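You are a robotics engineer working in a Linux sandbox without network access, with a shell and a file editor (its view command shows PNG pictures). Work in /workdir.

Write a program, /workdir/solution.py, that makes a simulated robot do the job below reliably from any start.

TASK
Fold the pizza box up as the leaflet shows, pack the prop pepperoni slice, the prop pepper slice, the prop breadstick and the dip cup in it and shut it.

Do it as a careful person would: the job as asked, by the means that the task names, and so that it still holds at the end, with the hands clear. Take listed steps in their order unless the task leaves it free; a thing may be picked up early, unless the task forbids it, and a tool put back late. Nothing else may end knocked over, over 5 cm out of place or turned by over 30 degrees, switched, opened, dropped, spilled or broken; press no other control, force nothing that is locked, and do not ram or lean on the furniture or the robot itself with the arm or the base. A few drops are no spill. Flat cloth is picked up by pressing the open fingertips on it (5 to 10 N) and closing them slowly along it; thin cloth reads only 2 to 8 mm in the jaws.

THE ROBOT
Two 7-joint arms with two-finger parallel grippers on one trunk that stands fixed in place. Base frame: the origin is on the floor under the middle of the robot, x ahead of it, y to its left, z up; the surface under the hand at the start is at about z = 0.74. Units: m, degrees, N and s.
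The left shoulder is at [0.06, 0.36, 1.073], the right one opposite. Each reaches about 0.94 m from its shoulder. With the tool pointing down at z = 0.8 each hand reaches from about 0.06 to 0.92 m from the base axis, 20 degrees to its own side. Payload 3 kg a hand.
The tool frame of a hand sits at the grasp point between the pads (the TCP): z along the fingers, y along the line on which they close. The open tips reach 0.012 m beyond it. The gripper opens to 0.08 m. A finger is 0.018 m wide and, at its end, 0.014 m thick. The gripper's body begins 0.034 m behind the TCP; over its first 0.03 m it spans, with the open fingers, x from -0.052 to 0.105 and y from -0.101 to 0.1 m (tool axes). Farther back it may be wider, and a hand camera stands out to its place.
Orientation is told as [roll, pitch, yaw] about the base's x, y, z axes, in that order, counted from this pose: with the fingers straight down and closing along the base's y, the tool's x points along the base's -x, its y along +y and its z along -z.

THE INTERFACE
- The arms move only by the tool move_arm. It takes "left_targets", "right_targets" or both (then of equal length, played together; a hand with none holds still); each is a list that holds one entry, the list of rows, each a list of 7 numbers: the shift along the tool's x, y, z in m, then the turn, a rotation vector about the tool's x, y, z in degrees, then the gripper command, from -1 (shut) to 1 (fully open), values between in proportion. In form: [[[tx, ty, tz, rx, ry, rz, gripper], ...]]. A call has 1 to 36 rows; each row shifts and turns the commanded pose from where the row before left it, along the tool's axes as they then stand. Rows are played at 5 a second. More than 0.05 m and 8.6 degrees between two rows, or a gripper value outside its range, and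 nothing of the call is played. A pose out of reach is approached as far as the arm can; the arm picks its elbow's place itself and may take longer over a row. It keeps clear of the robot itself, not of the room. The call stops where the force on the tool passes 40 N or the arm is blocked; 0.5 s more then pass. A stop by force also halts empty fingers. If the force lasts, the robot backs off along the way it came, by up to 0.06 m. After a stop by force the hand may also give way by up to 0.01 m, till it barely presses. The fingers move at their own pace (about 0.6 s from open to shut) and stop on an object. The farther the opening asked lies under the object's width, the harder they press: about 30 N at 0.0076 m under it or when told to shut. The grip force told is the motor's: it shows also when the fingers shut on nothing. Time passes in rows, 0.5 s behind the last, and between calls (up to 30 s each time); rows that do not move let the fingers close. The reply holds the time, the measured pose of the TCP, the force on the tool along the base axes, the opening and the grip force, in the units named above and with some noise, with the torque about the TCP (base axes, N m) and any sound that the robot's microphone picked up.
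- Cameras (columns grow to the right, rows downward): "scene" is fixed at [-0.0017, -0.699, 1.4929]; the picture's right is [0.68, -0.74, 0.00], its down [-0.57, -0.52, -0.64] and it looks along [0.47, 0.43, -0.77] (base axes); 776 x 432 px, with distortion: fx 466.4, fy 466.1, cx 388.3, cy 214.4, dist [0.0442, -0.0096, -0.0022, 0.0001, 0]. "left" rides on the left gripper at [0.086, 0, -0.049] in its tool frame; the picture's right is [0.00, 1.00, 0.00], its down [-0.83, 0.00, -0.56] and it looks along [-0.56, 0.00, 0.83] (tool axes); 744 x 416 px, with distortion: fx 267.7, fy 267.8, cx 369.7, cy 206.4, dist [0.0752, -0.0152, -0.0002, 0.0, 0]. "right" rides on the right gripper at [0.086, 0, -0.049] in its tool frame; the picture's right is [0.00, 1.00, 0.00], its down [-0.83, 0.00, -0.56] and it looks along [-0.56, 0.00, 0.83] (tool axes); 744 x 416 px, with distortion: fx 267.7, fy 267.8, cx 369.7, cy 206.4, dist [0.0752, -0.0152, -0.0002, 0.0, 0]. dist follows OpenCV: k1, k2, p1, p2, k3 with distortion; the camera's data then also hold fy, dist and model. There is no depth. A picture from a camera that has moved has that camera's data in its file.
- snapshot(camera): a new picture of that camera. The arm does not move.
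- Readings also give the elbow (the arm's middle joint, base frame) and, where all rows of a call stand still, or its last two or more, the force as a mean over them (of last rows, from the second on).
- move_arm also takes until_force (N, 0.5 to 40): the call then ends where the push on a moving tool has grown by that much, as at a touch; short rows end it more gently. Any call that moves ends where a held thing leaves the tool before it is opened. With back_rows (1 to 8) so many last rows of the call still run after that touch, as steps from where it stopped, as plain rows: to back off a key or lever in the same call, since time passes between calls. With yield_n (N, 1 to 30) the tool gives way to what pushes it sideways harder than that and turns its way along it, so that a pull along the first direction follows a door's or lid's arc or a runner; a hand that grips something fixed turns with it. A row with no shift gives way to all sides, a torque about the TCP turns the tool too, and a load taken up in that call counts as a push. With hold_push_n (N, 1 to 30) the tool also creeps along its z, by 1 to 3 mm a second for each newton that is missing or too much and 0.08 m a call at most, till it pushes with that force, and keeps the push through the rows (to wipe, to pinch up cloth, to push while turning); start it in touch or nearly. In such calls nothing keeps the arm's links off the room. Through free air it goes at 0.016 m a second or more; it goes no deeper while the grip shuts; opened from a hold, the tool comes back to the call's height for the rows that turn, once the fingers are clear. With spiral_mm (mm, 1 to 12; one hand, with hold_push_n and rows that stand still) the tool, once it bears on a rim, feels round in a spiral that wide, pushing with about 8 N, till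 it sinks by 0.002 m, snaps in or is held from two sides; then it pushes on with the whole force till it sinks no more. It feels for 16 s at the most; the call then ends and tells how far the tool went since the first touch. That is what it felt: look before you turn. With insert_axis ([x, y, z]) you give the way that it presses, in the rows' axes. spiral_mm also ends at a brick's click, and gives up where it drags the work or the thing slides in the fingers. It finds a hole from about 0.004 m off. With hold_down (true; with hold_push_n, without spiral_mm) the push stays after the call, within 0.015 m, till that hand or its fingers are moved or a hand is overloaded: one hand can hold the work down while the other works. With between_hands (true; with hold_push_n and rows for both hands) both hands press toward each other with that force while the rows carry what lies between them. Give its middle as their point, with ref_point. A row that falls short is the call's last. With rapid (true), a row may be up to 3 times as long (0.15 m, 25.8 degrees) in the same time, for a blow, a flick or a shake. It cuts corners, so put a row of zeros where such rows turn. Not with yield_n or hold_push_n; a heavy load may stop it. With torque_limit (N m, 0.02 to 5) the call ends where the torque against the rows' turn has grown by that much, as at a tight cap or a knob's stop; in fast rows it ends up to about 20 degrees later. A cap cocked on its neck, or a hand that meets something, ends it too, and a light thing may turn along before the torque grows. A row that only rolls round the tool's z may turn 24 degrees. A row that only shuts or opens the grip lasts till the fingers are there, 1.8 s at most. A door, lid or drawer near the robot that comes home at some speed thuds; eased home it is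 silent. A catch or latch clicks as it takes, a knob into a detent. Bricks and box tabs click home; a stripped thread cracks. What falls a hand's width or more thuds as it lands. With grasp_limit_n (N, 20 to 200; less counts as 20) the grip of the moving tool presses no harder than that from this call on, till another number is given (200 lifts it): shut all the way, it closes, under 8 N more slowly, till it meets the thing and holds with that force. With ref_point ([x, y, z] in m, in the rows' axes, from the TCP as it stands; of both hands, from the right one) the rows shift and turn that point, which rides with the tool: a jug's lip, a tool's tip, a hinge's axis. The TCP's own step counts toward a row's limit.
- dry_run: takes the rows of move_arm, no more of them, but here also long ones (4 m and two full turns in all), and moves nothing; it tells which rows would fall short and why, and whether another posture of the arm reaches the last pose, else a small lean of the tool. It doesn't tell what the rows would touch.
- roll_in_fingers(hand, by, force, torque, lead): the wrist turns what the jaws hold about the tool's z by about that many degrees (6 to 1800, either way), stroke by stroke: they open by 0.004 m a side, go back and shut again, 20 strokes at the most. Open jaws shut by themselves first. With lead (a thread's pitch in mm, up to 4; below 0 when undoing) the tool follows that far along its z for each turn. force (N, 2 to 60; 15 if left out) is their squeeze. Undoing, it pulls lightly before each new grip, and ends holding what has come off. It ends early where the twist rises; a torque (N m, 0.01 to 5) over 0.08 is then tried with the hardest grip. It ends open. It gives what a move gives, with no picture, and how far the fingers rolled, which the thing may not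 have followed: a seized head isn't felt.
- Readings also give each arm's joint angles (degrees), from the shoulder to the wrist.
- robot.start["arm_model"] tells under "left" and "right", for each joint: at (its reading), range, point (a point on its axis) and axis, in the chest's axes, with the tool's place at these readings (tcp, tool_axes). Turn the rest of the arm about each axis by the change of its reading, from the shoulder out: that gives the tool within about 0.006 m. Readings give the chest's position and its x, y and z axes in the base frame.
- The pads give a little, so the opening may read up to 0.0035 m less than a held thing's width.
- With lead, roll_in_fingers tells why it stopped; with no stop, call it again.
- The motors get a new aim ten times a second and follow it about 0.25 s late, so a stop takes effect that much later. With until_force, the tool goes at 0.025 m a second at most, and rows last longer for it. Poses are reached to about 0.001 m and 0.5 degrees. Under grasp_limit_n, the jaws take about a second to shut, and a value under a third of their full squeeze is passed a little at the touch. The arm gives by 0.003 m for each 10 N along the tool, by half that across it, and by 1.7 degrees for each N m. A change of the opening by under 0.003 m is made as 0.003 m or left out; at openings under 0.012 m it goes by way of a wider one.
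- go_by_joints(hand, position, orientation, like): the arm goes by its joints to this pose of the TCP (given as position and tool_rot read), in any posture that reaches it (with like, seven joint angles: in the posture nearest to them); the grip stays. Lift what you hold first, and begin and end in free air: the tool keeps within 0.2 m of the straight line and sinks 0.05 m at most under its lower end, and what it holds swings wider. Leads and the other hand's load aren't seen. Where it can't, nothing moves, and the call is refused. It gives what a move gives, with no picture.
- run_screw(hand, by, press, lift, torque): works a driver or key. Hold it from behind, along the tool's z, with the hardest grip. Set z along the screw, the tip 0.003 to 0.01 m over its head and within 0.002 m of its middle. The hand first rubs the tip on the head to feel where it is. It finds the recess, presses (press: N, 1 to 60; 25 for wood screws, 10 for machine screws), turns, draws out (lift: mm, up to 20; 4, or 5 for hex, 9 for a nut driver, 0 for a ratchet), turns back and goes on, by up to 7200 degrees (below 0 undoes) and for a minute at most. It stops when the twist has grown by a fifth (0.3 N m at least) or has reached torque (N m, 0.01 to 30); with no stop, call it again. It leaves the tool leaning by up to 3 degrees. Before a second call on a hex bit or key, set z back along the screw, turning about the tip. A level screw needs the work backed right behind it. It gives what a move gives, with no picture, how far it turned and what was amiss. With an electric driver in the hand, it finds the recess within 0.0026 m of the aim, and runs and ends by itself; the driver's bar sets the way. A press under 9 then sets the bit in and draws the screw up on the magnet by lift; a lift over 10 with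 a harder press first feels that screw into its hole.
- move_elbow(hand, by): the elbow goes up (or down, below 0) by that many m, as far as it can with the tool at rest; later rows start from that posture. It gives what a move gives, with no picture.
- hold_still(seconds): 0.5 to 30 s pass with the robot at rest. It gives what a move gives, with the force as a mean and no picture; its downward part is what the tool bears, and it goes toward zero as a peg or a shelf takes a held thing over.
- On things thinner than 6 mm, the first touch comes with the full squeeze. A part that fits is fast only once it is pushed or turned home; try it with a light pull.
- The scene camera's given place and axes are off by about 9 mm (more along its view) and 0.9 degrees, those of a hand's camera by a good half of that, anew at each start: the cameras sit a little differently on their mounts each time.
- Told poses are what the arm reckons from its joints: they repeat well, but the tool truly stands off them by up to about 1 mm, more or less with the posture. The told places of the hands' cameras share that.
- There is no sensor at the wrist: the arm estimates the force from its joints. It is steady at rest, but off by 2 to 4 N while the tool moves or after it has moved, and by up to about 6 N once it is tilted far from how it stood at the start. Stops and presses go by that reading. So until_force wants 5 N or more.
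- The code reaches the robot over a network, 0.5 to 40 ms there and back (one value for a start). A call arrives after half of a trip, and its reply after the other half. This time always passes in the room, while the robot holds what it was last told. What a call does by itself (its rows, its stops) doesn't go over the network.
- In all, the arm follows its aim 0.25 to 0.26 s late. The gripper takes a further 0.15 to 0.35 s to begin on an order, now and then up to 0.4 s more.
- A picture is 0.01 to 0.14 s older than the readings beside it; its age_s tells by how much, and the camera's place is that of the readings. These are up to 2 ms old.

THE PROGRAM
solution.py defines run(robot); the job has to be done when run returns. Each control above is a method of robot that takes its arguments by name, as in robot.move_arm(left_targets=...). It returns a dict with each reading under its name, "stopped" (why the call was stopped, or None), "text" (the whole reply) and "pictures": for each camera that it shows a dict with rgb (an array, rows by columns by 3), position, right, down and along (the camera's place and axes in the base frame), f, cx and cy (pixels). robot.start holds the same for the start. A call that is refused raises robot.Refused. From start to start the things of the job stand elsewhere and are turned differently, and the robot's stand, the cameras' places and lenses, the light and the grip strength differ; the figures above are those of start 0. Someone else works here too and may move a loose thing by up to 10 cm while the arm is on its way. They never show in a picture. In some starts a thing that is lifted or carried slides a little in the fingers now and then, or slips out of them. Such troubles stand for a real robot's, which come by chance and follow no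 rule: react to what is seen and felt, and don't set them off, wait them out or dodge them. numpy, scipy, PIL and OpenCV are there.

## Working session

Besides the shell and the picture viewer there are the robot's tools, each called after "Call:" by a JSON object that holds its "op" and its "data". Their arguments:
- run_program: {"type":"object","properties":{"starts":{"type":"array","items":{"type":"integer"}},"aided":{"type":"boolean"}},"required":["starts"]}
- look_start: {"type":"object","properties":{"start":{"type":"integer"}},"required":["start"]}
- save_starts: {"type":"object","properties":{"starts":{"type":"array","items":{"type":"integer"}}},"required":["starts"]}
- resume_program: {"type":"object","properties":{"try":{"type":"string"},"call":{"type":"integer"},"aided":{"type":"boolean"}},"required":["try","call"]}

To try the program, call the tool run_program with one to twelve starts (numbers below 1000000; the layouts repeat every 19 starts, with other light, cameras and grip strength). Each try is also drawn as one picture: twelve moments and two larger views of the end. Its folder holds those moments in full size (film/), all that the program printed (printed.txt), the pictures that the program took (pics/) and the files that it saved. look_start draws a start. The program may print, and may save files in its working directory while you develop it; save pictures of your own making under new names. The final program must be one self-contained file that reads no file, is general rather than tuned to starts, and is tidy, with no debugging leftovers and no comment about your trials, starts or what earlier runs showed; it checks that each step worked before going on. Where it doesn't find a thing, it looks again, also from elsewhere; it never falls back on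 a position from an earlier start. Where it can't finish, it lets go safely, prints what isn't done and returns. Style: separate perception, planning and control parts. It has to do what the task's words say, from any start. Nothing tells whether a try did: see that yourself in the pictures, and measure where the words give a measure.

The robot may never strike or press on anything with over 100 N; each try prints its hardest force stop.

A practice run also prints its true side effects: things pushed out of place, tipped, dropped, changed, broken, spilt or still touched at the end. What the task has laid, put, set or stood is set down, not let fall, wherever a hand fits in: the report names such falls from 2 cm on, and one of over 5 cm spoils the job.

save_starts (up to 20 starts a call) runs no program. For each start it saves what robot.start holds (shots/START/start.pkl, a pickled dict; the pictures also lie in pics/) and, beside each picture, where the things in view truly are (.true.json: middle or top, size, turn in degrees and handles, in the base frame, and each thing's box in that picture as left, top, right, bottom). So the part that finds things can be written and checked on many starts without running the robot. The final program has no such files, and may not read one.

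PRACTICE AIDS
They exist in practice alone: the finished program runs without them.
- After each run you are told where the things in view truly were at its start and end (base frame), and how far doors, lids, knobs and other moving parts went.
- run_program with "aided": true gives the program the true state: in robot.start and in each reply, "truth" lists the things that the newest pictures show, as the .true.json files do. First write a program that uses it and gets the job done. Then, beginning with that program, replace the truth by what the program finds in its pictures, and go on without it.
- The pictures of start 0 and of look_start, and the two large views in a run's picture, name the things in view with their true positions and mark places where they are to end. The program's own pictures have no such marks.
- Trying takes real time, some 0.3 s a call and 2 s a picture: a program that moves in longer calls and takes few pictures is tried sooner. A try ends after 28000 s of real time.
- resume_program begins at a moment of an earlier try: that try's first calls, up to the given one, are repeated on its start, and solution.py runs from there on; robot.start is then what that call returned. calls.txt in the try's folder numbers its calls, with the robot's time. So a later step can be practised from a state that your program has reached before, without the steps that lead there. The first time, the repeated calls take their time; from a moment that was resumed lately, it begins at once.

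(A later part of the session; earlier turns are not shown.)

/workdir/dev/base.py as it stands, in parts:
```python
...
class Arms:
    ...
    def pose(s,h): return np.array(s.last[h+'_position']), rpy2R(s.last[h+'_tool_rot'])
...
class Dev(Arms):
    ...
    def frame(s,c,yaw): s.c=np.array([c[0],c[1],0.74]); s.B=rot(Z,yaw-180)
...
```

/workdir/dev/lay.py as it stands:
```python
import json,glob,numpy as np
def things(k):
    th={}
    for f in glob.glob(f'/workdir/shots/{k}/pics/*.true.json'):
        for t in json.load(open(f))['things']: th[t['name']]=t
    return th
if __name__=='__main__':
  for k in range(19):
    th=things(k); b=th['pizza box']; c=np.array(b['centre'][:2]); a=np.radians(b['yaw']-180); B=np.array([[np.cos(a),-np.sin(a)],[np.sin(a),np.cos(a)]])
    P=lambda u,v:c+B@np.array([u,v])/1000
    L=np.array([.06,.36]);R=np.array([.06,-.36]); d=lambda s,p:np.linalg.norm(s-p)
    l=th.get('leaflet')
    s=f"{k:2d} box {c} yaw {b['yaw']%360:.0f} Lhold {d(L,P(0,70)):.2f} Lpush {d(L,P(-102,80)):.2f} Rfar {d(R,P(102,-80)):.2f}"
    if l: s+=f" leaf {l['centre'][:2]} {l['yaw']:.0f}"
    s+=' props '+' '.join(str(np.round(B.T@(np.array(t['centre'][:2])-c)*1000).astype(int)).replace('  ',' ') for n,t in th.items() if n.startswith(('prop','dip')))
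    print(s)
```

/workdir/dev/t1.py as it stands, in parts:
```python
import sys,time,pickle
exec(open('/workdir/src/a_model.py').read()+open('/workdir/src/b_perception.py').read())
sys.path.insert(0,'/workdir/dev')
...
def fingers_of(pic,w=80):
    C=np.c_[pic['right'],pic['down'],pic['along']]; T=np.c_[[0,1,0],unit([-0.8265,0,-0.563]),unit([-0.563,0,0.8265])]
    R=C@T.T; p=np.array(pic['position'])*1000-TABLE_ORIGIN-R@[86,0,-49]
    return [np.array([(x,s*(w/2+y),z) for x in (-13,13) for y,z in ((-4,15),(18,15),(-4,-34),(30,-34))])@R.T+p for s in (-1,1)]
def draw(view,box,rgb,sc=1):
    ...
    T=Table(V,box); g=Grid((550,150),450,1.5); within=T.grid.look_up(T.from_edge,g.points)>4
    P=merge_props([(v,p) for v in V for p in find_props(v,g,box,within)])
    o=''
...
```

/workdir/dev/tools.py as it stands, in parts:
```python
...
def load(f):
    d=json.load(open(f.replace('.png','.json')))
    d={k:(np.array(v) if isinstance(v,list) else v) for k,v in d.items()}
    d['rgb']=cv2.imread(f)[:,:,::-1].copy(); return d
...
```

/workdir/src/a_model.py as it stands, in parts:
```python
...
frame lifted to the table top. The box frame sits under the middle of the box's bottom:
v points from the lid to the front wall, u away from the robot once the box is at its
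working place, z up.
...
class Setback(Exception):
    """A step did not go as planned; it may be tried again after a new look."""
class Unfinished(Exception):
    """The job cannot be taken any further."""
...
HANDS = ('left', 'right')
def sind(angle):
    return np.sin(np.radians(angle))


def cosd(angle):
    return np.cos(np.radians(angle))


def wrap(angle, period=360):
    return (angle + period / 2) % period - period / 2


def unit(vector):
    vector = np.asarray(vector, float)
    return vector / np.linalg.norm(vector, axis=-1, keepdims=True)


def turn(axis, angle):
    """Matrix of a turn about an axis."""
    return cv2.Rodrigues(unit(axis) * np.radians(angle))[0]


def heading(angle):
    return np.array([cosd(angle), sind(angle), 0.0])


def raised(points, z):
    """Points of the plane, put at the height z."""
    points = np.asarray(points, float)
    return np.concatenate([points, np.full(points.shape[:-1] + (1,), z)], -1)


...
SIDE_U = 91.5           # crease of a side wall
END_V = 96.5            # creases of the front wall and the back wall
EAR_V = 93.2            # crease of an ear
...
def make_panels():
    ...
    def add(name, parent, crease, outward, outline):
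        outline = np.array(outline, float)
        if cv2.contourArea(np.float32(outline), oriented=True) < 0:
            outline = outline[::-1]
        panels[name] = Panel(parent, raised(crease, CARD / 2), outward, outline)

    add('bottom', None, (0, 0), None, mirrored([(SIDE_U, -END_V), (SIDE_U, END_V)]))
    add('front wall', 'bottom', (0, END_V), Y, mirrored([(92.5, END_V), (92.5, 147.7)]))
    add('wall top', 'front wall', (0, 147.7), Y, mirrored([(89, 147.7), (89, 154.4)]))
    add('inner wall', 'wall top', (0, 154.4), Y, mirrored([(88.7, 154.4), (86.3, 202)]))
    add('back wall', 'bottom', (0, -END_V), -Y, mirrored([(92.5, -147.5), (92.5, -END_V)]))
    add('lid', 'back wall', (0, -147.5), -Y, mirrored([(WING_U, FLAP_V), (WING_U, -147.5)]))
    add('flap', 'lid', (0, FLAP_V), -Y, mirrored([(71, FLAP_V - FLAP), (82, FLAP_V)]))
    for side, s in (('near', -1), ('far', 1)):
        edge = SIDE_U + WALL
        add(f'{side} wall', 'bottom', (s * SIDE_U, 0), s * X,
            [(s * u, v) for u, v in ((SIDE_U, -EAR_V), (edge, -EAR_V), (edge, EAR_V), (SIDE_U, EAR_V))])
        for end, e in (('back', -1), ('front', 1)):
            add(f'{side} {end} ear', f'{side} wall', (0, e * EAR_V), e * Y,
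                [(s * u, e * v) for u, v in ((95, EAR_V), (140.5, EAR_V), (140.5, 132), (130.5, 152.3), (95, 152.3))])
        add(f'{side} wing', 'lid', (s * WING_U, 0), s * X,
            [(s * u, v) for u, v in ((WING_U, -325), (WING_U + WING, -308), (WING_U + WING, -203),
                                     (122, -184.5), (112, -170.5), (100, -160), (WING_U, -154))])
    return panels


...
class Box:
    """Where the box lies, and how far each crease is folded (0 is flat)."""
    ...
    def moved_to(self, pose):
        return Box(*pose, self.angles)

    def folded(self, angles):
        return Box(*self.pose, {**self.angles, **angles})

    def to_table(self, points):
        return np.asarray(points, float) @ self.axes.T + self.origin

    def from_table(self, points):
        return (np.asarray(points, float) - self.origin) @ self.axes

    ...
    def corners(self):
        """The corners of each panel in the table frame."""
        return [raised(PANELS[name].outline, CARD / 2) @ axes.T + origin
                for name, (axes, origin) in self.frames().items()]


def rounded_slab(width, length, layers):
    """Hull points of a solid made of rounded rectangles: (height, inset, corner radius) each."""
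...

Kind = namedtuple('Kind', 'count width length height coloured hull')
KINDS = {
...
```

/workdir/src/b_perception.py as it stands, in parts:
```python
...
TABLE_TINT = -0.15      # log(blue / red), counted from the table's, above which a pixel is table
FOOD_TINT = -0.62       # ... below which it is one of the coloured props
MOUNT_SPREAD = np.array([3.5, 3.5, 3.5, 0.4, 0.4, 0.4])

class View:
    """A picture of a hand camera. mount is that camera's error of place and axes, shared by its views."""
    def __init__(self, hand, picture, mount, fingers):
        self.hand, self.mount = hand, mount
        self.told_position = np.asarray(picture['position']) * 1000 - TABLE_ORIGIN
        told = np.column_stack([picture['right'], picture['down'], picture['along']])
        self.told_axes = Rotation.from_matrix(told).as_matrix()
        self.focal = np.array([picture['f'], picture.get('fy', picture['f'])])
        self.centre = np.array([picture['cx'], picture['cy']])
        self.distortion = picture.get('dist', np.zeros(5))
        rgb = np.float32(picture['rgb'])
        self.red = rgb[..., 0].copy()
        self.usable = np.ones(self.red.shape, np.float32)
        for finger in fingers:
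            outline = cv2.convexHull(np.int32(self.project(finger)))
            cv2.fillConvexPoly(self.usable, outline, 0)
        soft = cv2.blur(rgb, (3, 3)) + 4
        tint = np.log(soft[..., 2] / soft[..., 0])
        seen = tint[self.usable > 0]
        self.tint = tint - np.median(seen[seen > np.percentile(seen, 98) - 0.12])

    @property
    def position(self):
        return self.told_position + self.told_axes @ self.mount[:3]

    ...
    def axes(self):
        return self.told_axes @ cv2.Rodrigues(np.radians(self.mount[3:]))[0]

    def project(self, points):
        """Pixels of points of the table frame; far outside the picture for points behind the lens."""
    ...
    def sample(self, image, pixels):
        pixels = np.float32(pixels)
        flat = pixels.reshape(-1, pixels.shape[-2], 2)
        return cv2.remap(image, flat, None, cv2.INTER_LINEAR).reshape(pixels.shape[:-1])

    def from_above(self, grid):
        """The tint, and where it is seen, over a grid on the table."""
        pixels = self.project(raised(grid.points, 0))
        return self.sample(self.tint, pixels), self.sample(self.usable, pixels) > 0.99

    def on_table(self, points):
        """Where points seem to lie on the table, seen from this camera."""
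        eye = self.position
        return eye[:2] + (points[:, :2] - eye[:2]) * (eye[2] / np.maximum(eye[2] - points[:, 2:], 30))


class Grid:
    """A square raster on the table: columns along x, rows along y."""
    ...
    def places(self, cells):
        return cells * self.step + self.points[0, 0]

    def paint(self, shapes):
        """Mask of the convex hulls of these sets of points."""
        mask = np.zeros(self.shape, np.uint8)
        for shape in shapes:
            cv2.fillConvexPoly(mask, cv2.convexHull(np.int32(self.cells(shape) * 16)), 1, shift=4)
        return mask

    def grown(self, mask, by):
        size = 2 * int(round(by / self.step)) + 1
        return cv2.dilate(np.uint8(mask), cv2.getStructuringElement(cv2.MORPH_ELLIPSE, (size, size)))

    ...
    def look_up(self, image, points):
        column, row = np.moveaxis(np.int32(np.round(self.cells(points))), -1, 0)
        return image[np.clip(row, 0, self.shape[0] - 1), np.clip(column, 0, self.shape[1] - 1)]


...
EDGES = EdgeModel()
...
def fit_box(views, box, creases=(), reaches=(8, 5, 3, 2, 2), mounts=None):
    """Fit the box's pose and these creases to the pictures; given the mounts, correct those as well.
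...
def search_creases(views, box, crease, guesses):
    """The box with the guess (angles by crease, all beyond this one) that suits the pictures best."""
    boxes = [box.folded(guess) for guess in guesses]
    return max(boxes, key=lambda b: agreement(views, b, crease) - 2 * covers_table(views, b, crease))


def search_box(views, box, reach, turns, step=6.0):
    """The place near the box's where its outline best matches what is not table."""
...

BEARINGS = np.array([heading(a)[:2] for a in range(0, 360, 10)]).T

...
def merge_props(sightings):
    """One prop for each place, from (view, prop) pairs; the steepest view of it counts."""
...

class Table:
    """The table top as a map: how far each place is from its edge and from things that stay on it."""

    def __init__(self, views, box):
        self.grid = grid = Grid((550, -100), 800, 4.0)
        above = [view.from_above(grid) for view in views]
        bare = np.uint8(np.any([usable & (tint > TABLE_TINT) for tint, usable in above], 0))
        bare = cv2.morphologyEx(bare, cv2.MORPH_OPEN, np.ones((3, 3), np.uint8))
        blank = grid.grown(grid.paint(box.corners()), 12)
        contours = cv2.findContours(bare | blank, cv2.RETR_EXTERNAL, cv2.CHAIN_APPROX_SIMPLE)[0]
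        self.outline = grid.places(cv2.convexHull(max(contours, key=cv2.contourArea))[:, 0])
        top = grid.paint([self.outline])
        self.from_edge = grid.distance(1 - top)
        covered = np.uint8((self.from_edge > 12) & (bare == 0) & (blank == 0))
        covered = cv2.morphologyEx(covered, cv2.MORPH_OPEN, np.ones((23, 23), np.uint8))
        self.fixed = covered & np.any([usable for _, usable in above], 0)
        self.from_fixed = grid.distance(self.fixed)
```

```bash
cd /workdir; python - <<'E'
s=open('src/a_model.py').read()
i=s.index("Kind = namedtuple")
s=s[:i]+'''# grip: how far over the prop's underside the fingertips take it; slot: its place in the box
Kind = namedtuple('Kind', 'width length hull grip slot')
SLICE_HULL = rounded_slab(54, 73.5, [(0, 0, 6), (15, 0, 6)])
KINDS = {
    'pepperoni slice': Kind(54, 74, SLICE_HULL, 7.5, (-34, -41)),
    'pepper slice': Kind(54, 74, SLICE_HULL, 7.5, (-34, 39)),
    'breadstick': Kind(26, 90, rounded_slab(26, 90, [(2, 5, 8), (10, 0, 13), (19, 5, 8)]), 7, (40, -32)),
    'dip cup': Kind(46, 46, rounded_slab(46, 46, [(0, 5, 18), (26, 0, 23)]), 12, (40, 48)),
}

# pose: x, y and the heading of the prop's short side; misfit: how far its outline is off
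Prop = namedtuple('Prop', 'kind pose misfit')


def prop_hull(prop, z=0.0):
    return KINDS[prop.kind].hull @ turn(Z, prop.pose[2]).T + [*prop.pose[:2], z]


# A hand's pose. opening None leaves the fingers as they are.
Pose = namedtuple('Pose', 'position axes opening')
DOWN = np.diag([-1.0, 1.0, -1.0])
TIP = 12.0              # the fingertips beyond the TCP
FINGER = 14.5           # thickness of a fingertip
OPEN = 80.0
SHOULDERS = {'left': np.array([60, 360, 333.0]), 'right': np.array([60, -360, 333.0])}
YAW_MIDDLE, YAW_PLAY = {'left': -68, 'right': 68}, 150
HAND_BODY = np.array([(x, y, z) for z in (-34, -95) for x, y in
                      [(x, y) for x in (-32, 32) for y in (-102, -50, 50, 102)]
                      + [(x, y) for x in (-52, 105) for y in (-30, 30)]], float)


def finger_shapes(pose, margin=0.0):
    """The corners of both fingers of a hand."""
    profile = ((-margin, TIP + margin), (FINGER + margin, TIP + margin), (-margin, -34), (26 + margin, -34))
    return [np.array([(x, side * (pose.opening / 2 + y), z) for x in (-9 - margin, 9 + margin) for y, z in profile])
            @ pose.axes.T + pose.position for side in (-1, 1)]


def hand_axes(yaw, lean=0.0, toward=Y):
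    """Axes of a hand that points down with this yaw, its wrist leaning toward a level direction."""
    return turn(np.cross(Z, toward), lean) @ turn(Z, yaw) @ DOWN


def hand_yaw(hand, axes):
    """The yaw of a hand, counted within the range of its wrist."""
    m = axes @ DOWN
    yaw = np.degrees(np.arctan2(m[1, 0] - m[0, 1], m[0, 0] + m[1, 1]))
    return YAW_MIDDLE[hand] + wrap(yaw - YAW_MIDDLE[hand])
'''
open('src/a_model.py','w').write(s)
s=open('src/b_perception.py').read()
i=s.index("BEARINGS ="); j=s.index("class Table")
s=s[:i]+'''BEARINGS = np.array([heading(a)[:2] for a in range(0, 360, 3)]).T


def fit_prop(view, outline, kind, z):
    """Lay the outline of a kind of prop, standing at the height z, over one seen from above."""
    extent = (outline @ BEARINGS).max(0)

    def misfit(guess):
        swell = guess[3]
        gaps = (view.on_table(prop_hull(Prop(kind, guess[:3], 0), z)) @ BEARINGS).max(0) + swell - extent
        return np.append(gaps, 5 * swell)

    middle, _, angle = cv2.minAreaRect(np.float32(outline))
    best = min((least_squares(misfit, [*middle, angle + extra, 0], max_nfev=20) for extra in (0, 90)),
               key=lambda fit: fit.cost)
    return Prop(kind, best.x[:3], np.sqrt(np.mean(best.fun ** 2)))


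def name_slice(view, prop, z):
    """Tell the slices apart by their topping: green rings or red discs."""
    topping = np.array([(x, y, z + 16) for x in np.arange(-20, 21, 1.0) for y in np.arange(-29, 30, 1.0)])
    pixels = view.project(topping @ turn(Z, prop.pose[2]).T + raised(prop.pose[:2], 0))
    greenness = view.sample(view.greenness, pixels)
    return prop._replace(kind='pepper slice' if np.median(greenness) > PEPPER_GREENNESS else 'pepperoni slice')


def find_props(view, grid, box, within=None, z=0.0):
    """The props that a view shows whole on a grid, inside the mask within."""
    tint, usable = view.from_above(grid)
    if within is not None:
        usable &= within
    food = usable & (tint < FOOD_TINT)
    card = grid.grown(grid.paint([view.on_table(c) for c in box.corners()]), 6) > 0
    pale = usable & (tint < TABLE_TINT) & ~card & (grid.grown(food, 5) == 0)
    props = []
    for kinds, mask in ((('pepper slice', 'breadstick'), food), (('dip cup',), pale)):
        mask = cv2.morphologyEx(np.uint8(mask), cv2.MORPH_OPEN, np.ones((5, 5), np.uint8))
        for contour in cv2.findContours(mask, cv2.RETR_EXTERNAL, cv2.CHAIN_APPROX_NONE)[0]:
            if not 1100 < cv2.contourArea(contour) * grid.step ** 2 < 12000:
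                continue
            outline = grid.places(contour[:, 0])
            blob = grid.paint([outline])
            ring = grid.grown(blob, 8) > grid.grown(blob, 4)
            if not usable[ring].all() or np.mean(((tint > TABLE_TINT) | card)[ring]) < 0.6:
                continue
            prop = min((fit_prop(view, outline, kind, z) for kind in kinds), key=lambda p: p.misfit)
            if prop.misfit < 2.5:
                props.append(name_slice(view, prop, z) if 'slice' in prop.kind else prop)
    return props


def best_sightings(views, grid, box, within):
    """Each kind of prop that the views show, as its steepest and cleanest view has it."""
    sightings = [(np.linalg.norm(view.position[:2] - prop.pose[:2]) + 150 * prop.misfit, prop)
                 for view in views for prop in find_props(view, grid, box, within)]
    props = {}
    for _, prop in sorted(sightings, key=lambda sighting: sighting[0]):
        if all(np.linalg.norm(prop.pose[:2] - other.pose[:2]) > 25 for other in props.values()):
            props.setdefault(prop.kind, prop)
    return props


'''+s[j:]
s=s.replace("MOUNT_SPREAD = ","PEPPER_GREENNESS = -0.2  # log(green / red), counted from the table's, of a slice's topping\nMOUNT_SPREAD = ",1)
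s=s.replace("""        tint = np.log(soft[..., 2] / soft[..., 0])
        seen = tint[self.usable > 0]
        self.tint = tint - np.median(seen[seen > np.percentile(seen, 98) - 0.12])
""","""        tint, greenness = np.log(soft[..., 2] / soft[..., 0]), np.log(soft[..., 1] / soft[..., 0])
        table = (self.usable > 0) & (tint > np.percentile(tint[self.usable > 0], 98) - 0.12)
        self.tint, self.greenness = tint - np.median(tint[table]), greenness - np.median(greenness[table])
""")
open('src/b_perception.py','w').write(s)
s=open('dev/t1.py').read()
s=s.replace("return [np.array([(x,s*(w/2+y),z) for x in (-13,13) for y,z in ((-4,15),(18,15),(-4,-34),(30,-34))])@R.T+p for s in (-1,1)]","return finger_shapes(Pose(p,R,w),6)").replace("P=merge_props([(v,p) for v in V for p in find_props(v,g,box,within)])","P=best_sightings(V,g,box,within).values()")
open('dev/t1.py','w').write(s)
E
cat > dev/t4.py <<'E'
from t1 import *
import t1,collections
D=collections.defaultdict(list)
for k in range(19):
  s=pickle.load(open(f'/workdir/shots/{k}/start.pkl','rb')); th=things(k); b=th['pizza box']
  for h in HANDS:
    v=View(h,s['pictures'][h],np.zeros(6),fingers_of(s['pictures'][h]))
    for p in find_props(v,Grid((550,150),450,1.5),Box(b['centre'][0]*1000,b['centre'][1]*1000,b['yaw']-180)):
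        n,tt=min(((n,x) for n,x in th.items() if n.startswith(('prop','dip'))),key=lambda x:np.linalg.norm(np.array(x[1]['centre'][:2])*1000-p.pose[:2]))
        top=np.array([(x,y,16) for x in np.arange(-20,21,1.0) for y in np.arange(-29,30,1.0)]); g=v.sample(v.greenness,v.project(top@turn(Z,p.pose[2]).T+raised(p.pose[:2],0)))
        D[n].append((p.misfit,wrap(p.pose[2]-tt['yaw'],180),np.linalg.norm(np.array(tt['centre'][:2])*1000-p.pose[:2]),*np.percentile(g,[25,50,90])))
for n,d in D.items(): print(n,len(d)); print(np.percentile(d,[0,10,50,90,100],axis=0).T)
E
cd dev; python t4.py
```

```text
prop breadstick 26
[[ 0.45  0.6   0.75  1.05  1.21]
 [-1.06 -0.74 -0.1   0.87  1.7 ]
 [ 1.96  3.44  7.04 10.45 16.69]
 [-0.55 -0.54 -0.5  -0.45 -0.41]
 [-0.51 -0.5  -0.45 -0.36 -0.34]
 [-0.12 -0.07 -0.03  0.01  0.02]]
prop pepper slice 25
[[ 0.46  0.49  0.73  1.03  1.34]
 [-2.19 -1.4   0.28  1.29  1.47]
 [ 0.81  1.62  5.91 12.86 18.02]
 [-0.41 -0.4  -0.35 -0.27 -0.21]
 [-0.36 -0.34 -0.28 -0.21 -0.18]
 [-0.28 -0.26 -0.17 -0.11 -0.08]]
prop pepperoni slice 19
[[ 0.45  0.47  0.71  0.83  1.31]
 [-1.62 -0.85 -0.2   0.6   1.38]
 [ 2.31  3.23  4.28 11.86 18.56]
 [-1.15 -1.08 -0.96 -0.84 -0.63]
 [-0.83 -0.78 -0.74 -0.66 -0.54]
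 [-0.45 -0.44 -0.4  -0.31 -0.3 ]]
dip cup 23
[[  0.35   0.45   0.67   0.98   1.07]
 [-88.49 -52.07   1.72  80.98  84.74]
 [  1.59   2.88   7.2    9.83  19.1 ]
 [ -0.24  -0.24  -0.21  -0.16  -0.15]
 [ -0.23  -0.22  -0.18  -0.15  -0.14]
 [ -0.18  -0.15  -0.02  -0.     0.02]]
```

```bash
cd /workdir; sed -i 's/PEPPER_GREENNESS = -0.2  # log(green \/ red), counted from the table.s, of a slice.s topping/PEPPER_GREEN = -0.52    # log(green \/ red), counted likewise, that most of the pepper topping exceeds/' src/b_perception.py
python - <<'E'
s=open('src/b_perception.py').read()
s=s.replace("""    greenness = view.sample(view.greenness, pixels)
    return prop._replace(kind='pepper slice' if np.median(greenness) > PEPPER_GREENNESS else 'pepperoni slice')""","""    green = np.percentile(view.sample(view.greenness, pixels), 25) > PEPPER_GREEN
    return prop._replace(kind='pepper slice' if green else 'pepperoni slice')""")
s+='''
    def edge_room(self, points):
        return self.grid.look_up(self.from_edge, points)

    def fixed_room(self, points):
        """Distance of points from the leaflet, which stands like a tent and leans away from the robot."""
        return self.grid.look_up(self.from_fixed, points - 0.3 * points[..., 2:] * X)
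'''
open('src/b_perception.py','w').write(s)
E
cat > src/c_planning.py <<'E'


# ======================================================================================
# Planning
# ======================================================================================

HOVER = 130.0           # fingertips at this height pass over the box and the props
OUTWARD = {'left': 1, 'right': -1}      # the way along v in which each hand leaves the other alone


def on_box(box, point, axes, opening=None, spot=(0, 0, TIP)):
    """The pose that brings a spot of the hand to a point of the box frame."""
    axes = box.axes @ axes
    return Pose(box.to_table(point) - axes @ spot, axes, opening)


def shifted(pose, by):
    return pose._replace(position=pose.position + by)


def hovering(pose, height=HOVER):
    return shifted(pose, Z * max(0.0, height - (pose.position + TIP * pose.axes[:, 2])[2]))


def can_take(hand, pose, table):
    """Is the pose within the arm's reach, with the hand clear of the leaflet?"""
    wrist = pose.position - 210 * pose.axes[:, 2] - SHOULDERS[hand]
    return (230 < np.linalg.norm(wrist[:2]) < 82 + np.sqrt(719 ** 2 - wrist[2] ** 2)
            and abs(hand_yaw(hand, pose.axes) - YAW_MIDDLE[hand]) < YAW_PLAY
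            and table.fixed_room(np.vstack([HAND_BODY @ pose.axes.T + pose.position, *finger_shapes(pose)])).min() > 7)


def standoff(pose, table):
    """The pose drawn toward the robot until the hand can turn freely."""
    while table.fixed_room(pose.position * [1, 1, 0]) < 130 and pose.position[0] > 450:
        pose = shifted(pose, -10 * X)
    return pose


# --- Places to look from and to work at -------------------------------------------------

def survey_poses(wide):
    """Pairs of poses whose pictures cover the table."""
    spread = 130 * wide
    return [{hand: Pose(np.array([x, y + OUTWARD[hand] * spread, 330]), hand_axes(-OUTWARD[hand] * yaw), OPEN)
             for hand, y in (('left', left), ('right', right))}
            for x, left, right, yaw in ((380, 200, -330, 0), (540, 260, -400, 80), (520, 200, -330, 165))]


def viewing_poses(box):
    """Poses from which the two cameras show the whole box."""
    lid_is_up = box.angles['back wall'] > 15
    return {'left': on_box(box, (-80, 140, 228), hand_axes(0), OPEN),
            'right': on_box(box, (-80, -380, 280) if lid_is_up else (-80, -260, 228), hand_axes(0), OPEN)}


def calibration_poses(box):
    """Close views of the blank from several sides, which tell a camera's error from the box's place."""
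    return [{'left': on_box(box, (u, 70, z), hand_axes(-yaw), OPEN),
             'right': on_box(box, (u, -230, z), hand_axes(yaw), OPEN)}
            for u, z, yaw in ((-50, 130, 0), (0, 170, 90), (40, 140, 170))]


def working_places(table):
    """The box's pose for folding the tray, and the one for the lid, where the left arm reaches its far side."""
    strip = table.grid.points[np.abs(table.grid.points[:, 0, 1] + 120) < 230].reshape(-1, 2)
    near = np.median([row[table.edge_room(row) > 0, 0].min(initial=900)
                      for row in strip.reshape(-1, table.grid.shape[1], 2)])
    far = strip[table.grid.look_up(table.fixed, strip) > 0, 0].min(initial=2000)
    x = min(max(500, near + 165), far - 280)
    return np.array([x, -110, 0]), np.array([x, max(-20, 60 + 1.25 * (x - 500)), 0])


def working_room(box, places, grid):
    """Mask of the part of the table that the box and the hands will sweep."""
    def area(pose, u, back, front):
        return Box(*pose).to_table([(-u, back, 0), (u, back, 0), (u, front, 0), (-u, front, 0)])

    tray, lid = places
    shapes = [area(lid, 120, -420, 130), area(lid, 190, -420, -150)]
    if box.angles['inner wall'] < 45:
        shapes += [area(tray, 165, -420, 175), area(tray, 105, 0, 240)]
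    goal = box.moved_to(tray if box.angles['inner wall'] < 45 else lid)
    for share in np.linspace(0, 1, 6):
        swept = np.vstack(box.moved_to(box.pose + share * (goal.pose - box.pose)).corners())
        shapes.append(swept)
    return grid.paint(shapes)


# --- Pushing the flat blank by its edges ------------------------------------------------

BLANK_MIDDLE = np.array([0.0, -88.0, 0.0])
BLANK_GYRATION = 165.0
PUSH_SPOTS = (
    [(np.array([s * u, v, 0.0]), -s * X) for s in (-1, 1)
     for u, v in [(SIDE_U + WALL, v) for v in (-72, -35, 15, 70)] + [(WING_U + WING, v) for v in (-225, -285)]]
    + [(np.array([u, FLAP_V - FLAP, 0.0]), Y) for u in (-45, 0, 45)] + [(np.array([0.0, 202.0, 0.0]), -Y)])


def pushed(box, spot, length):
    """The box after a push square to its edge that takes its middle so far."""
    point, inward = spot
    angle = np.degrees(length * np.cross(point - BLANK_MIDDLE, inward)[2] / BLANK_GYRATION ** 2)
    middle = box.to_table(BLANK_MIDDLE + length * np.sinc(angle / 360) * turn(Z, angle / 2) @ inward)
    yaw = box.pose[2] + angle
    return box.moved_to([*(middle - turn(Z, yaw) @ BLANK_MIDDLE)[:2], yaw])


def push_path(box, spot, length, yaw, lean):
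    """Poses of closed fingers whose narrow side skims the table behind the edge. The first is short of it."""
    point, inward = spot
    axes = hand_axes(yaw, lean, inward)
    corner = (5 * np.sign(axes[:, 0] @ inward), 0, TIP - 4)
    return [on_box(pushed(box, spot, done), point - gap * inward + 4 * Z, axes, 0, corner)
            for done, gap in [(0, 16)] + [(done, 3.6) for done in np.linspace(0, length, 2 + int(length / 25))]]


def plan_push(box, goal, table, props):
    """The hand and the path of the one push that takes the blank nearest to the goal, or None."""
    def distance(b):
        gap = b.to_table(BLANK_MIDDLE) - Box(*goal).to_table(BLANK_MIDDLE)
        return np.hypot(np.linalg.norm(gap), 1.3 * BLANK_GYRATION * np.radians(wrap(b.pose[2] - goal[2])))

    def room(points):
        gaps = [np.linalg.norm(points[:, None, :2] - prop_hull(p)[::3, :2], axis=2).min() for p in props]
        return min([table.fixed_room(points).min()] + gaps)

    rim = EDGES.points[::4]
    needed = min(15, room(box.to_table(rim)) - 4)
    options = [(distance(pushed(box, spot, length)), spot, length)
               for spot in PUSH_SPOTS for length in range(8, 200, 8)]
    for left_over, spot, length in sorted(options, key=lambda option: option[0]):
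        if left_over > distance(box) - 3:
            break
        stages = [pushed(box, spot, done) for done in np.linspace(0, length, 6)[1:]]
        if any(room(b.to_table(rim)) < needed or table.edge_room(b.to_table(BLANK_MIDDLE)) < 90 for b in stages):
            continue
        square = np.degrees(np.arctan2(spot[1][1], spot[1][0]))
        hands = HANDS if box.to_table(spot[0])[1] > 0 else HANDS[::-1]
        for lean, hand in [(lean, hand) for lean in (0, 12, 24) for hand in hands]:
            for yaw in sorted((square, square + 180), key=lambda a: abs(wrap(a + box.pose[2] + 20 * OUTWARD[hand]))):
                path = push_path(box, spot, length, yaw, lean)
                if (all(can_take(hand, pose, table) for pose in path + [hovering(path[0])])
                        and room(np.vstack(finger_shapes(path[0]))) > 10 and table.edge_room(path[0].position) > 15):
                    return hand, path
    return None


# --- Taking and setting down the props --------------------------------------------------

Grasp = namedtuple('Grasp', 'hand pose width upright')


def is_clear(pose, box, props):
    """Can the open hand come straight down to this pose without meeting the box or these props?"""
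    grid = Grid(pose.position, 130, 2.0)
    corners = box.corners()
    fingers = grid.paint([f[f[:, 2] < 35] for f in finger_shapes(pose, 2) if f[:, 2].min() < 35])
    if (fingers & grid.paint([prop_hull(p) for p in props])).any():
        return False
    if (grid.paint(finger_shapes(pose)) & grid.paint([c for c in corners if c[:, 2].max() > 8])).any():
        return False
    body = (HAND_BODY @ pose.axes.T + pose.position)[np.abs(HAND_BODY[:, 0]) < 60]
    return not (grid.paint([body]) & grid.paint([c for c in corners if c[:, 2].max() > body[:, 2].min() - 2])).any()


def plan_grasp(prop, box, others, table, z=0.0):
    """The plainest grasp of a prop: upright and across its short side where reach and room allow."""
    kind = KINDS[prop.kind]
    sides = [(yaw, kind.width, 0) for yaw in range(90, 450, 30 if prop.kind == 'dip cup' else 180)]
    if 'slice' in prop.kind:
        sides += [(yaw, kind.length, 30) for yaw in (0, 180)]
    tilts = (0, -10, 10) if prop.kind == 'breadstick' else (0,)
    options = [(penalty + abs(lean) + 2 * abs(tilt) + (24 - gap) / 4 + lift + 60 * (hand == 'right')
                + abs(wrap(prop.pose[2] + yaw - 0.7 * YAW_MIDDLE[hand])) / 60,
                hand, prop.pose[2] + yaw, width, lean, tilt, gap, lift)
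               for hand in HANDS for yaw, width, penalty in sides for lean in (0, -10, 10, -20, 20, -28, 28)
               for tilt in tilts for gap in (24, 10) for lift in (0, 3)]
    for _, hand, yaw, width, lean, tilt, gap, lift in sorted(options):
        axes = hand_axes(yaw) @ turn(Y, lean) @ turn(X, tilt)
        opening = min(OPEN, width + gap)
        tips = raised(prop.pose[:2], z + kind.grip + lift + (opening / 2 + FINGER) * abs(sind(tilt)) / 2)
        pose = Pose(tips - TIP * axes[:, 2], axes, opening)
        if can_take(hand, pose, table) and can_take(hand, hovering(pose), table) and is_clear(pose, box, others):
            return Grasp(hand, pose, width, hand == 'left' and lean == tilt == 0 and width == kind.width)
    return None


def carried_to(grasp, prop, pose, rise=0.0):
    """The hand's pose that puts the grasped prop at a new pose, so much higher than it stood."""
    spin = turn(Z, pose[2] - prop.pose[2])
    offset = grasp.pose.position - raised(prop.pose[:2], 0)
    return Pose(raised(pose[:2], rise) + spin @ offset, spin @ grasp.pose.axes, None)


def plan_parking(grasp, prop, others, room, table):
    """A pose for a prop outside the working room, where the left hand can take it upright."""
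    grid = table.grid
    reach = np.linalg.norm(grid.points - SHOULDERS['left'][:2], axis=2)
    own_reach = np.linalg.norm(grid.points - SHOULDERS[grasp.hand][:2], axis=2)
    radius = KINDS[prop.kind].length / 2 + 8
    slack = np.min([grid.distance(room) - radius, table.from_edge - radius, table.from_fixed - 115,
                    770 - reach, 790 - own_reach, reach - 270]
                   + [np.linalg.norm(grid.points - p.pose[:2], axis=2) - radius - KINDS[p.kind].length / 2 - 20
                      for p in others], 0)
    merit = np.minimum(slack, 15) - 0.02 * np.linalg.norm(grid.points - prop.pose[:2], axis=2)
    best = np.unravel_index(merit.argmax(), merit.shape)
    if slack[best] < -12:
        return None
    for spin in sorted(range(-180, 180, 15), key=lambda a: abs(wrap(prop.pose[2] + a, 180)) + abs(a) / 4):
        pose = np.array([*grid.points[best], prop.pose[2] + spin])
        if can_take(grasp.hand, carried_to(grasp, prop, pose)._replace(opening=OPEN), table):
            return pose
    return None


def slot_pose(grasp, prop, box):
    """The prop's pose in its slot, turned so that the hand closes along u with its camera at the front wall."""
    spin = box.pose[2] - 90 - hand_yaw('left', grasp.pose.axes)
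    return np.array([*box.to_table(raised(KINDS[prop.kind].slot, 0))[:2], prop.pose[2] + spin])


# --- Folding ----------------------------------------------------------------------------

# One hand pins the card down at a point while the other works.
Pin = namedtuple('Pin', 'hand point yaw lean opening')
# A panel that is lifted off the table by its edge: where along the crease, and how far it is
# bent, since a crease keeps only about 0.6 of that. bite is the fingers' preload on the edge.
Fold = namedtuple('Fold', 'hand place yaw height peak bite lean pin')
FOLDS = {
    'near wall': Fold('right', -25, 90, WALL, 151, 5.5, 8, Pin('left', (60, 14), -180, 24, 16)),
    'far wall': Fold('left', 20, -90, WALL, 151, 7.0, 8, Pin('right', (-58, -15), 0, 0, OPEN)),
    'flap': Fold('right', 0, 0, FLAP, 135, 5.5, 8, Pin('left', (0, -170), -90, 0, 70)),
    'near wing': Fold('right', -284, 90, WING, 166, 5.5, 8, Pin('left', (55, -245), -180, 24, 16)),
    'far wing': Fold('left', -214, -90, WING, 166, 7.0, 1, Pin('right', (-54, -255), 0, 0, OPEN)),
}
EAR_HANDS = {'front': ('left', Pin('right', (0, -152), 0, 0, 70)), 'back': ('right', Pin('left', (0, 152), 0, 0, 70))}
EAR_PEAK = 150


def pin_pose(box, pin):
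    """The pose in which the pinning fingers just touch the card."""
    z = CARD + sind(pin.lean) * (FINGER + pin.opening / 2)
    return on_box(box, (*pin.point, z), hand_axes(pin.yaw, pin.lean), pin.opening)


class Crease:
    """Finger poses in the plane across a flat panel's crease: s runs from the crease toward the edge."""

    def __init__(self, box, name):
        self.box, self.fold, self.outward = box, FOLDS[name], PANELS[name].outward
        self.origin = PANELS[name].crease * [1, 1, 0] + self.fold.place * (X + Y - np.abs(self.outward))

    def finger(self, s, z, lean, opening, y):
        axes = hand_axes(self.fold.yaw, lean, self.outward)
        spot = (0, y * np.sign(axes[:, 1] @ self.outward), TIP)
        return on_box(self.box, self.origin + s * self.outward + z * Z, axes, opening, spot)

    def pad(self, s, z):
        """The outer finger of the open hand, by the lower edge of its pad."""
        return self.finger(s, z, 2.3, OPEN, OPEN / 2)

    def back(self, s, z, lean):
        """The closed hand, by the lower edge of the inner finger's back."""
        return self.finger(s, z, lean, 0, -FINGER)

    def pad_offset(self, measured, s, z):
        """How far a measured pose is from pad(s, z), outward and upward."""
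        gap = (measured.position - self.pad(s, z).position) @ self.box.axes
        return gap @ self.outward, gap[2]

    def move_by(self, s, z):
        self.origin = self.origin + s * self.outward + z * Z

    def prying(self, bite, top, lap):
        """The pad bears on the edge and takes it up along its arc by friction, then lets go of it."""
        edge = self.fold.height
        if lap:
            path = [self.pad(edge + 5, 15), self.pad(edge + 5, 6), self.pad(edge + 4, 1)]
            path += [self.pad(edge - x, 0.6) for x in np.arange(-1, bite + 0.1, 0.9)]
        else:
            path = [self.pad(edge - x, -0.2) for x in np.linspace(3, bite, 5)[1:]]
        for angle in [2, 5, *np.linspace(10, top, int((top - 10) / 7) + 1)]:
            z = (edge - bite) * sind(angle) - lap * min(1, angle / 20)
            path.append(self.pad((edge - bite) * cosd(angle), max(0.6, z)))
        z = (edge + 4) * sind(top)
        return path, [self.pad((edge + 4) * cosd(top), z), self.pad(edge + 8, z)]

    def bending(self, peak):
        """The back of the closed fingers sweeps the lifted panel over to the peak, then comes back."""
        def face(angle, radius):
            return (radius * cosd(angle) + CARD / 2 * sind(angle),
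                    radius * sind(angle) + CARD / 2 * (1 - cosd(angle)))

        edge, lean, lap = self.fold.height, self.fold.lean, 11
        radius = edge - 13
        path = [self.back(edge + s, z, lean) for s, z in ((12, 45), (12, 45), (10, 22), (8, 13), (6, 9), (2, 8))]
        for angle in np.linspace(20, 76, 8):
            s, z = face(angle, edge)
            path.append(self.back(s - lap * np.tan(np.radians(lean)), z - lap, lean))
        angles = np.linspace(90, peak, 6)
        path += [self.back(*face(a, radius), tilt) for a, tilt in zip(angles, np.linspace(lean, 12, 6))]
        away = [self.back(*face(a, radius), 12) for a in angles[-2::-2]]
        return path, away + [self.back(s * edge, z, lean) for s, z in ((0.4, radius), (0.5, radius + 10), (0.5, HOVER))]


def ear_pose(box, name, angle, gap=0.0, rise=0.0):
    """Closed fingers against the outside of an ear that is folded by the angle."""
    side, end = PANELS[PANELS[name].parent].outward, PANELS[name].outward
    along, normal = end * cosd(angle) - side * sind(angle), side * cosd(angle) + end * sind(angle)
    corner = 9 * np.clip(4 * cosd(angle), -1, 1) * side + FINGER * min(1, 4 * sind(angle)) * end
    point = (SIDE_U + 1.5) * side + EAR_V * end + 46 * along + (CARD / 2 + gap) * normal + corner + (11 + rise) * Z
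    return on_box(box, point, hand_axes(0, np.interp(angle, [0, 60, 90, 120], [12, 14, 14, 6]), normal), 0)


def wall_grip(box, name):
    """The pose in which a hand holds a standing wall by its faces."""
    if name == 'near wall':
        return on_box(box, (-SIDE_U, -58, 22), hand_axes(90))
    return on_box(box, (0, 93, 25), hand_axes(0))


def pitched(box, pose, v, angle):
    """A pose that rides with the box as this is tipped about the line across it at v."""
    spin, pivot = turn(box.axes[:, 0], angle), box.to_table((0, v, 0))
    return Pose(pivot + spin @ (pose.position - pivot), spin @ pose.axes, None)


def front_back(box, v, z, lean, opening=0.0):
    """The left hand, closing along v, by the back of the finger that faces the tray."""
    return on_box(box, (0, v, z), hand_axes(0, lean), opening, (0, -opening / 2 - FINGER, TIP))


def front_pad(box, v, z, lean, opening):
    """The left hand, closing along v, by the pad of the finger that stays outside the front wall."""
    return on_box(box, (0, v, z), hand_axes(0, lean), opening, (0, opening / 2, TIP))


def inner_wall_point(angle, curl, reach):
    """(v, z) on the outside of the inner wall, with the front wall at the angle and its top curled."""
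    way = [heading(a)[:2] for a in (angle, angle + curl / 2, angle + curl, angle + curl - 90)]
    return (END_V, CARD / 2) + WALL * way[0] + ROLL * way[1] + reach * way[2] + CARD / 2 * way[3]


def front_raising(box):
    """The fingers, under the end of the inner wall, stand the front wall up and open behind it."""
    path = [front_back(box, *(inner_wall_point(a, 16, 47) - 15 * heading(65)[:2]), 25) for a in (20, 30, 40, 50)]
    path += [front_back(box, *inner_wall_point(a, 12, 32), lean) for a, lean in ((60, 28), (70, 33), (80, 39), (87, 45))]
    return path, [front_back(box, *inner_wall_point(87, 12, 32), 45, w) for w in (15, 30, 45, 45, 45)]


def front_rolling(box):
    """One finger backs the front wall while the other takes the inner wall over and down; then they pinch."""
    over = [(120, 46, 45, 45), (110, 45, 45, 45), (99.5, 45, 45, 45), (99, 44, 30, 42), (99, 42, 15, 38),
            (99, 40, 0, 35), (99, 30, 0, 30)]
    pinch = [(99, 22, 0, 30), (99, 14, 0, 27), (99, 13, 0, 23), (99, 15, 0, 23), (98.5, 15, 0, 19), (98.5, 15, 0, 15)]
    return [front_pad(box, *p) for p in over], [front_pad(box, *p) for p in pinch]


def lid_point(total, reach):
    """(v, z) on the outside of the lid when the back wall and the lid are folded by the total together."""
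    back = min(90, 0.72 * total)
    way = [heading(180 - a)[:2] for a in (back, total, total - 90)]
    return (-END_V, CARD / 2) + WALL * way[0] + reach * way[1] + CARD / 2 * way[2]


def behind_lid(box, v, z, lean, depth=9):
    """The right hand, by the narrow side of its fingers, behind the lid."""
    return on_box(box, (0, v, z), hand_axes(90, lean, -Y), 60, (-depth, 0, TIP - 1.5))


def lid_pose(box, total, reach, lean, depth=9):
    return behind_lid(box, *lid_point(total, reach), lean, depth)


def before_front(box, v, z):
    """The left hand, by the narrow side of its fingers, in front of the box."""
    return on_box(box, (0, v, z), hand_axes(-90, 45), 60, (-8, 0, TIP - 1.5))
E
cat > src/d_control.py <<'E'


# ======================================================================================
# Control
# ======================================================================================

class Arms:
    """Moves the hands along paths of poses, and keeps their readings."""

    def __init__(self, robot):
        self.robot, self.reading = robot, robot.start
        self.command = {hand: self.measured(hand) for hand in HANDS}
        self.mounts = np.zeros((len(HANDS), 6))
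        self.clicks = 0

    def measured(self, hand):
        axes = Rotation.from_euler('xyz', self.reading[f'{hand}_tool_rot'], degrees=True).as_matrix() @ DOWN
        return Pose(np.array(self.reading[f'{hand}_position']) * 1000 - TABLE_ORIGIN, axes,
                    self.reading[f'{hand}_gripper_width'] * 1000)

    def support(self, hand):
        """The upward force on a hand."""
        return self.reading[f'{hand}_force'][2]

    def sync(self, hand):
        """Count the next moves from where the hand is measured to be. For free air only."""
        self.command[hand] = self.measured(hand)._replace(opening=self.command[hand].opening)

    def view(self, hand):
        picture = self.robot.snapshot(camera=hand)['pictures'][hand]
        return View(hand, picture, self.mounts[HANDS.index(hand)], finger_shapes(self.measured(hand), 6))

    def rows(self, hand, path, step, swing):
        """The rows that take a hand along a path, and the pose in which they leave it."""
        at, rows, path = self.command[hand], [], list(path)
        while path:
            goal = path.pop(0)
            if goal.opening is None:
                goal = goal._replace(opening=at.opening)
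            yaws = hand_yaw(hand, at.axes), hand_yaw(hand, goal.axes)
            if abs(yaws[0] - yaws[1]) > 120:
                path.insert(0, goal)
                goal = Pose((at.position + goal.position) / 2, hand_axes(np.mean(yaws)), goal.opening)
            shift = goal.position - at.position
            spin = Rotation.from_matrix(at.axes.T @ goal.axes).as_rotvec(degrees=True)
            count = max(1, int(np.ceil(max(np.linalg.norm(shift) / step, np.linalg.norm(spin) / swing) - 1e-6)))
            for done in range(count):
                axes = at.axes @ Rotation.from_rotvec(spin * done / count, degrees=True).as_matrix()
                rows.append([*(shift @ axes / count / 1000), *(spin / count), np.clip(goal.opening / 40 - 1, -1, 1)])
            at = goal
        return rows, at

    def move_both(self, paths, step=45.0, swing=8.0, **options):
        """Play a path for each hand named; raises Setback where a hand is stopped or falls short."""
        plans = {hand: self.rows(hand, path, step, swing) for hand, path in paths.items()}
        length = max(len(rows) for rows, _ in plans.values())
        for rows, _ in plans.values():
            rows += [[0.0] * 6 + rows[-1][6:]] * (length - len(rows))
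        for first in range(0, length, 36):
            targets = {f'{hand}_targets': [np.array(rows[first:first + 36]).tolist()]
                       for hand, (rows, _) in plans.items()}
            try:
                self.take(self.robot.move_arm(**targets, **options))
            except self.robot.Refused as refusal:
                self.halt({})
                raise Setback(f'a move was refused: {refusal}') from refusal
            if self.reading['stopped'] or 'commanded pose is now' in self.reading['text']:
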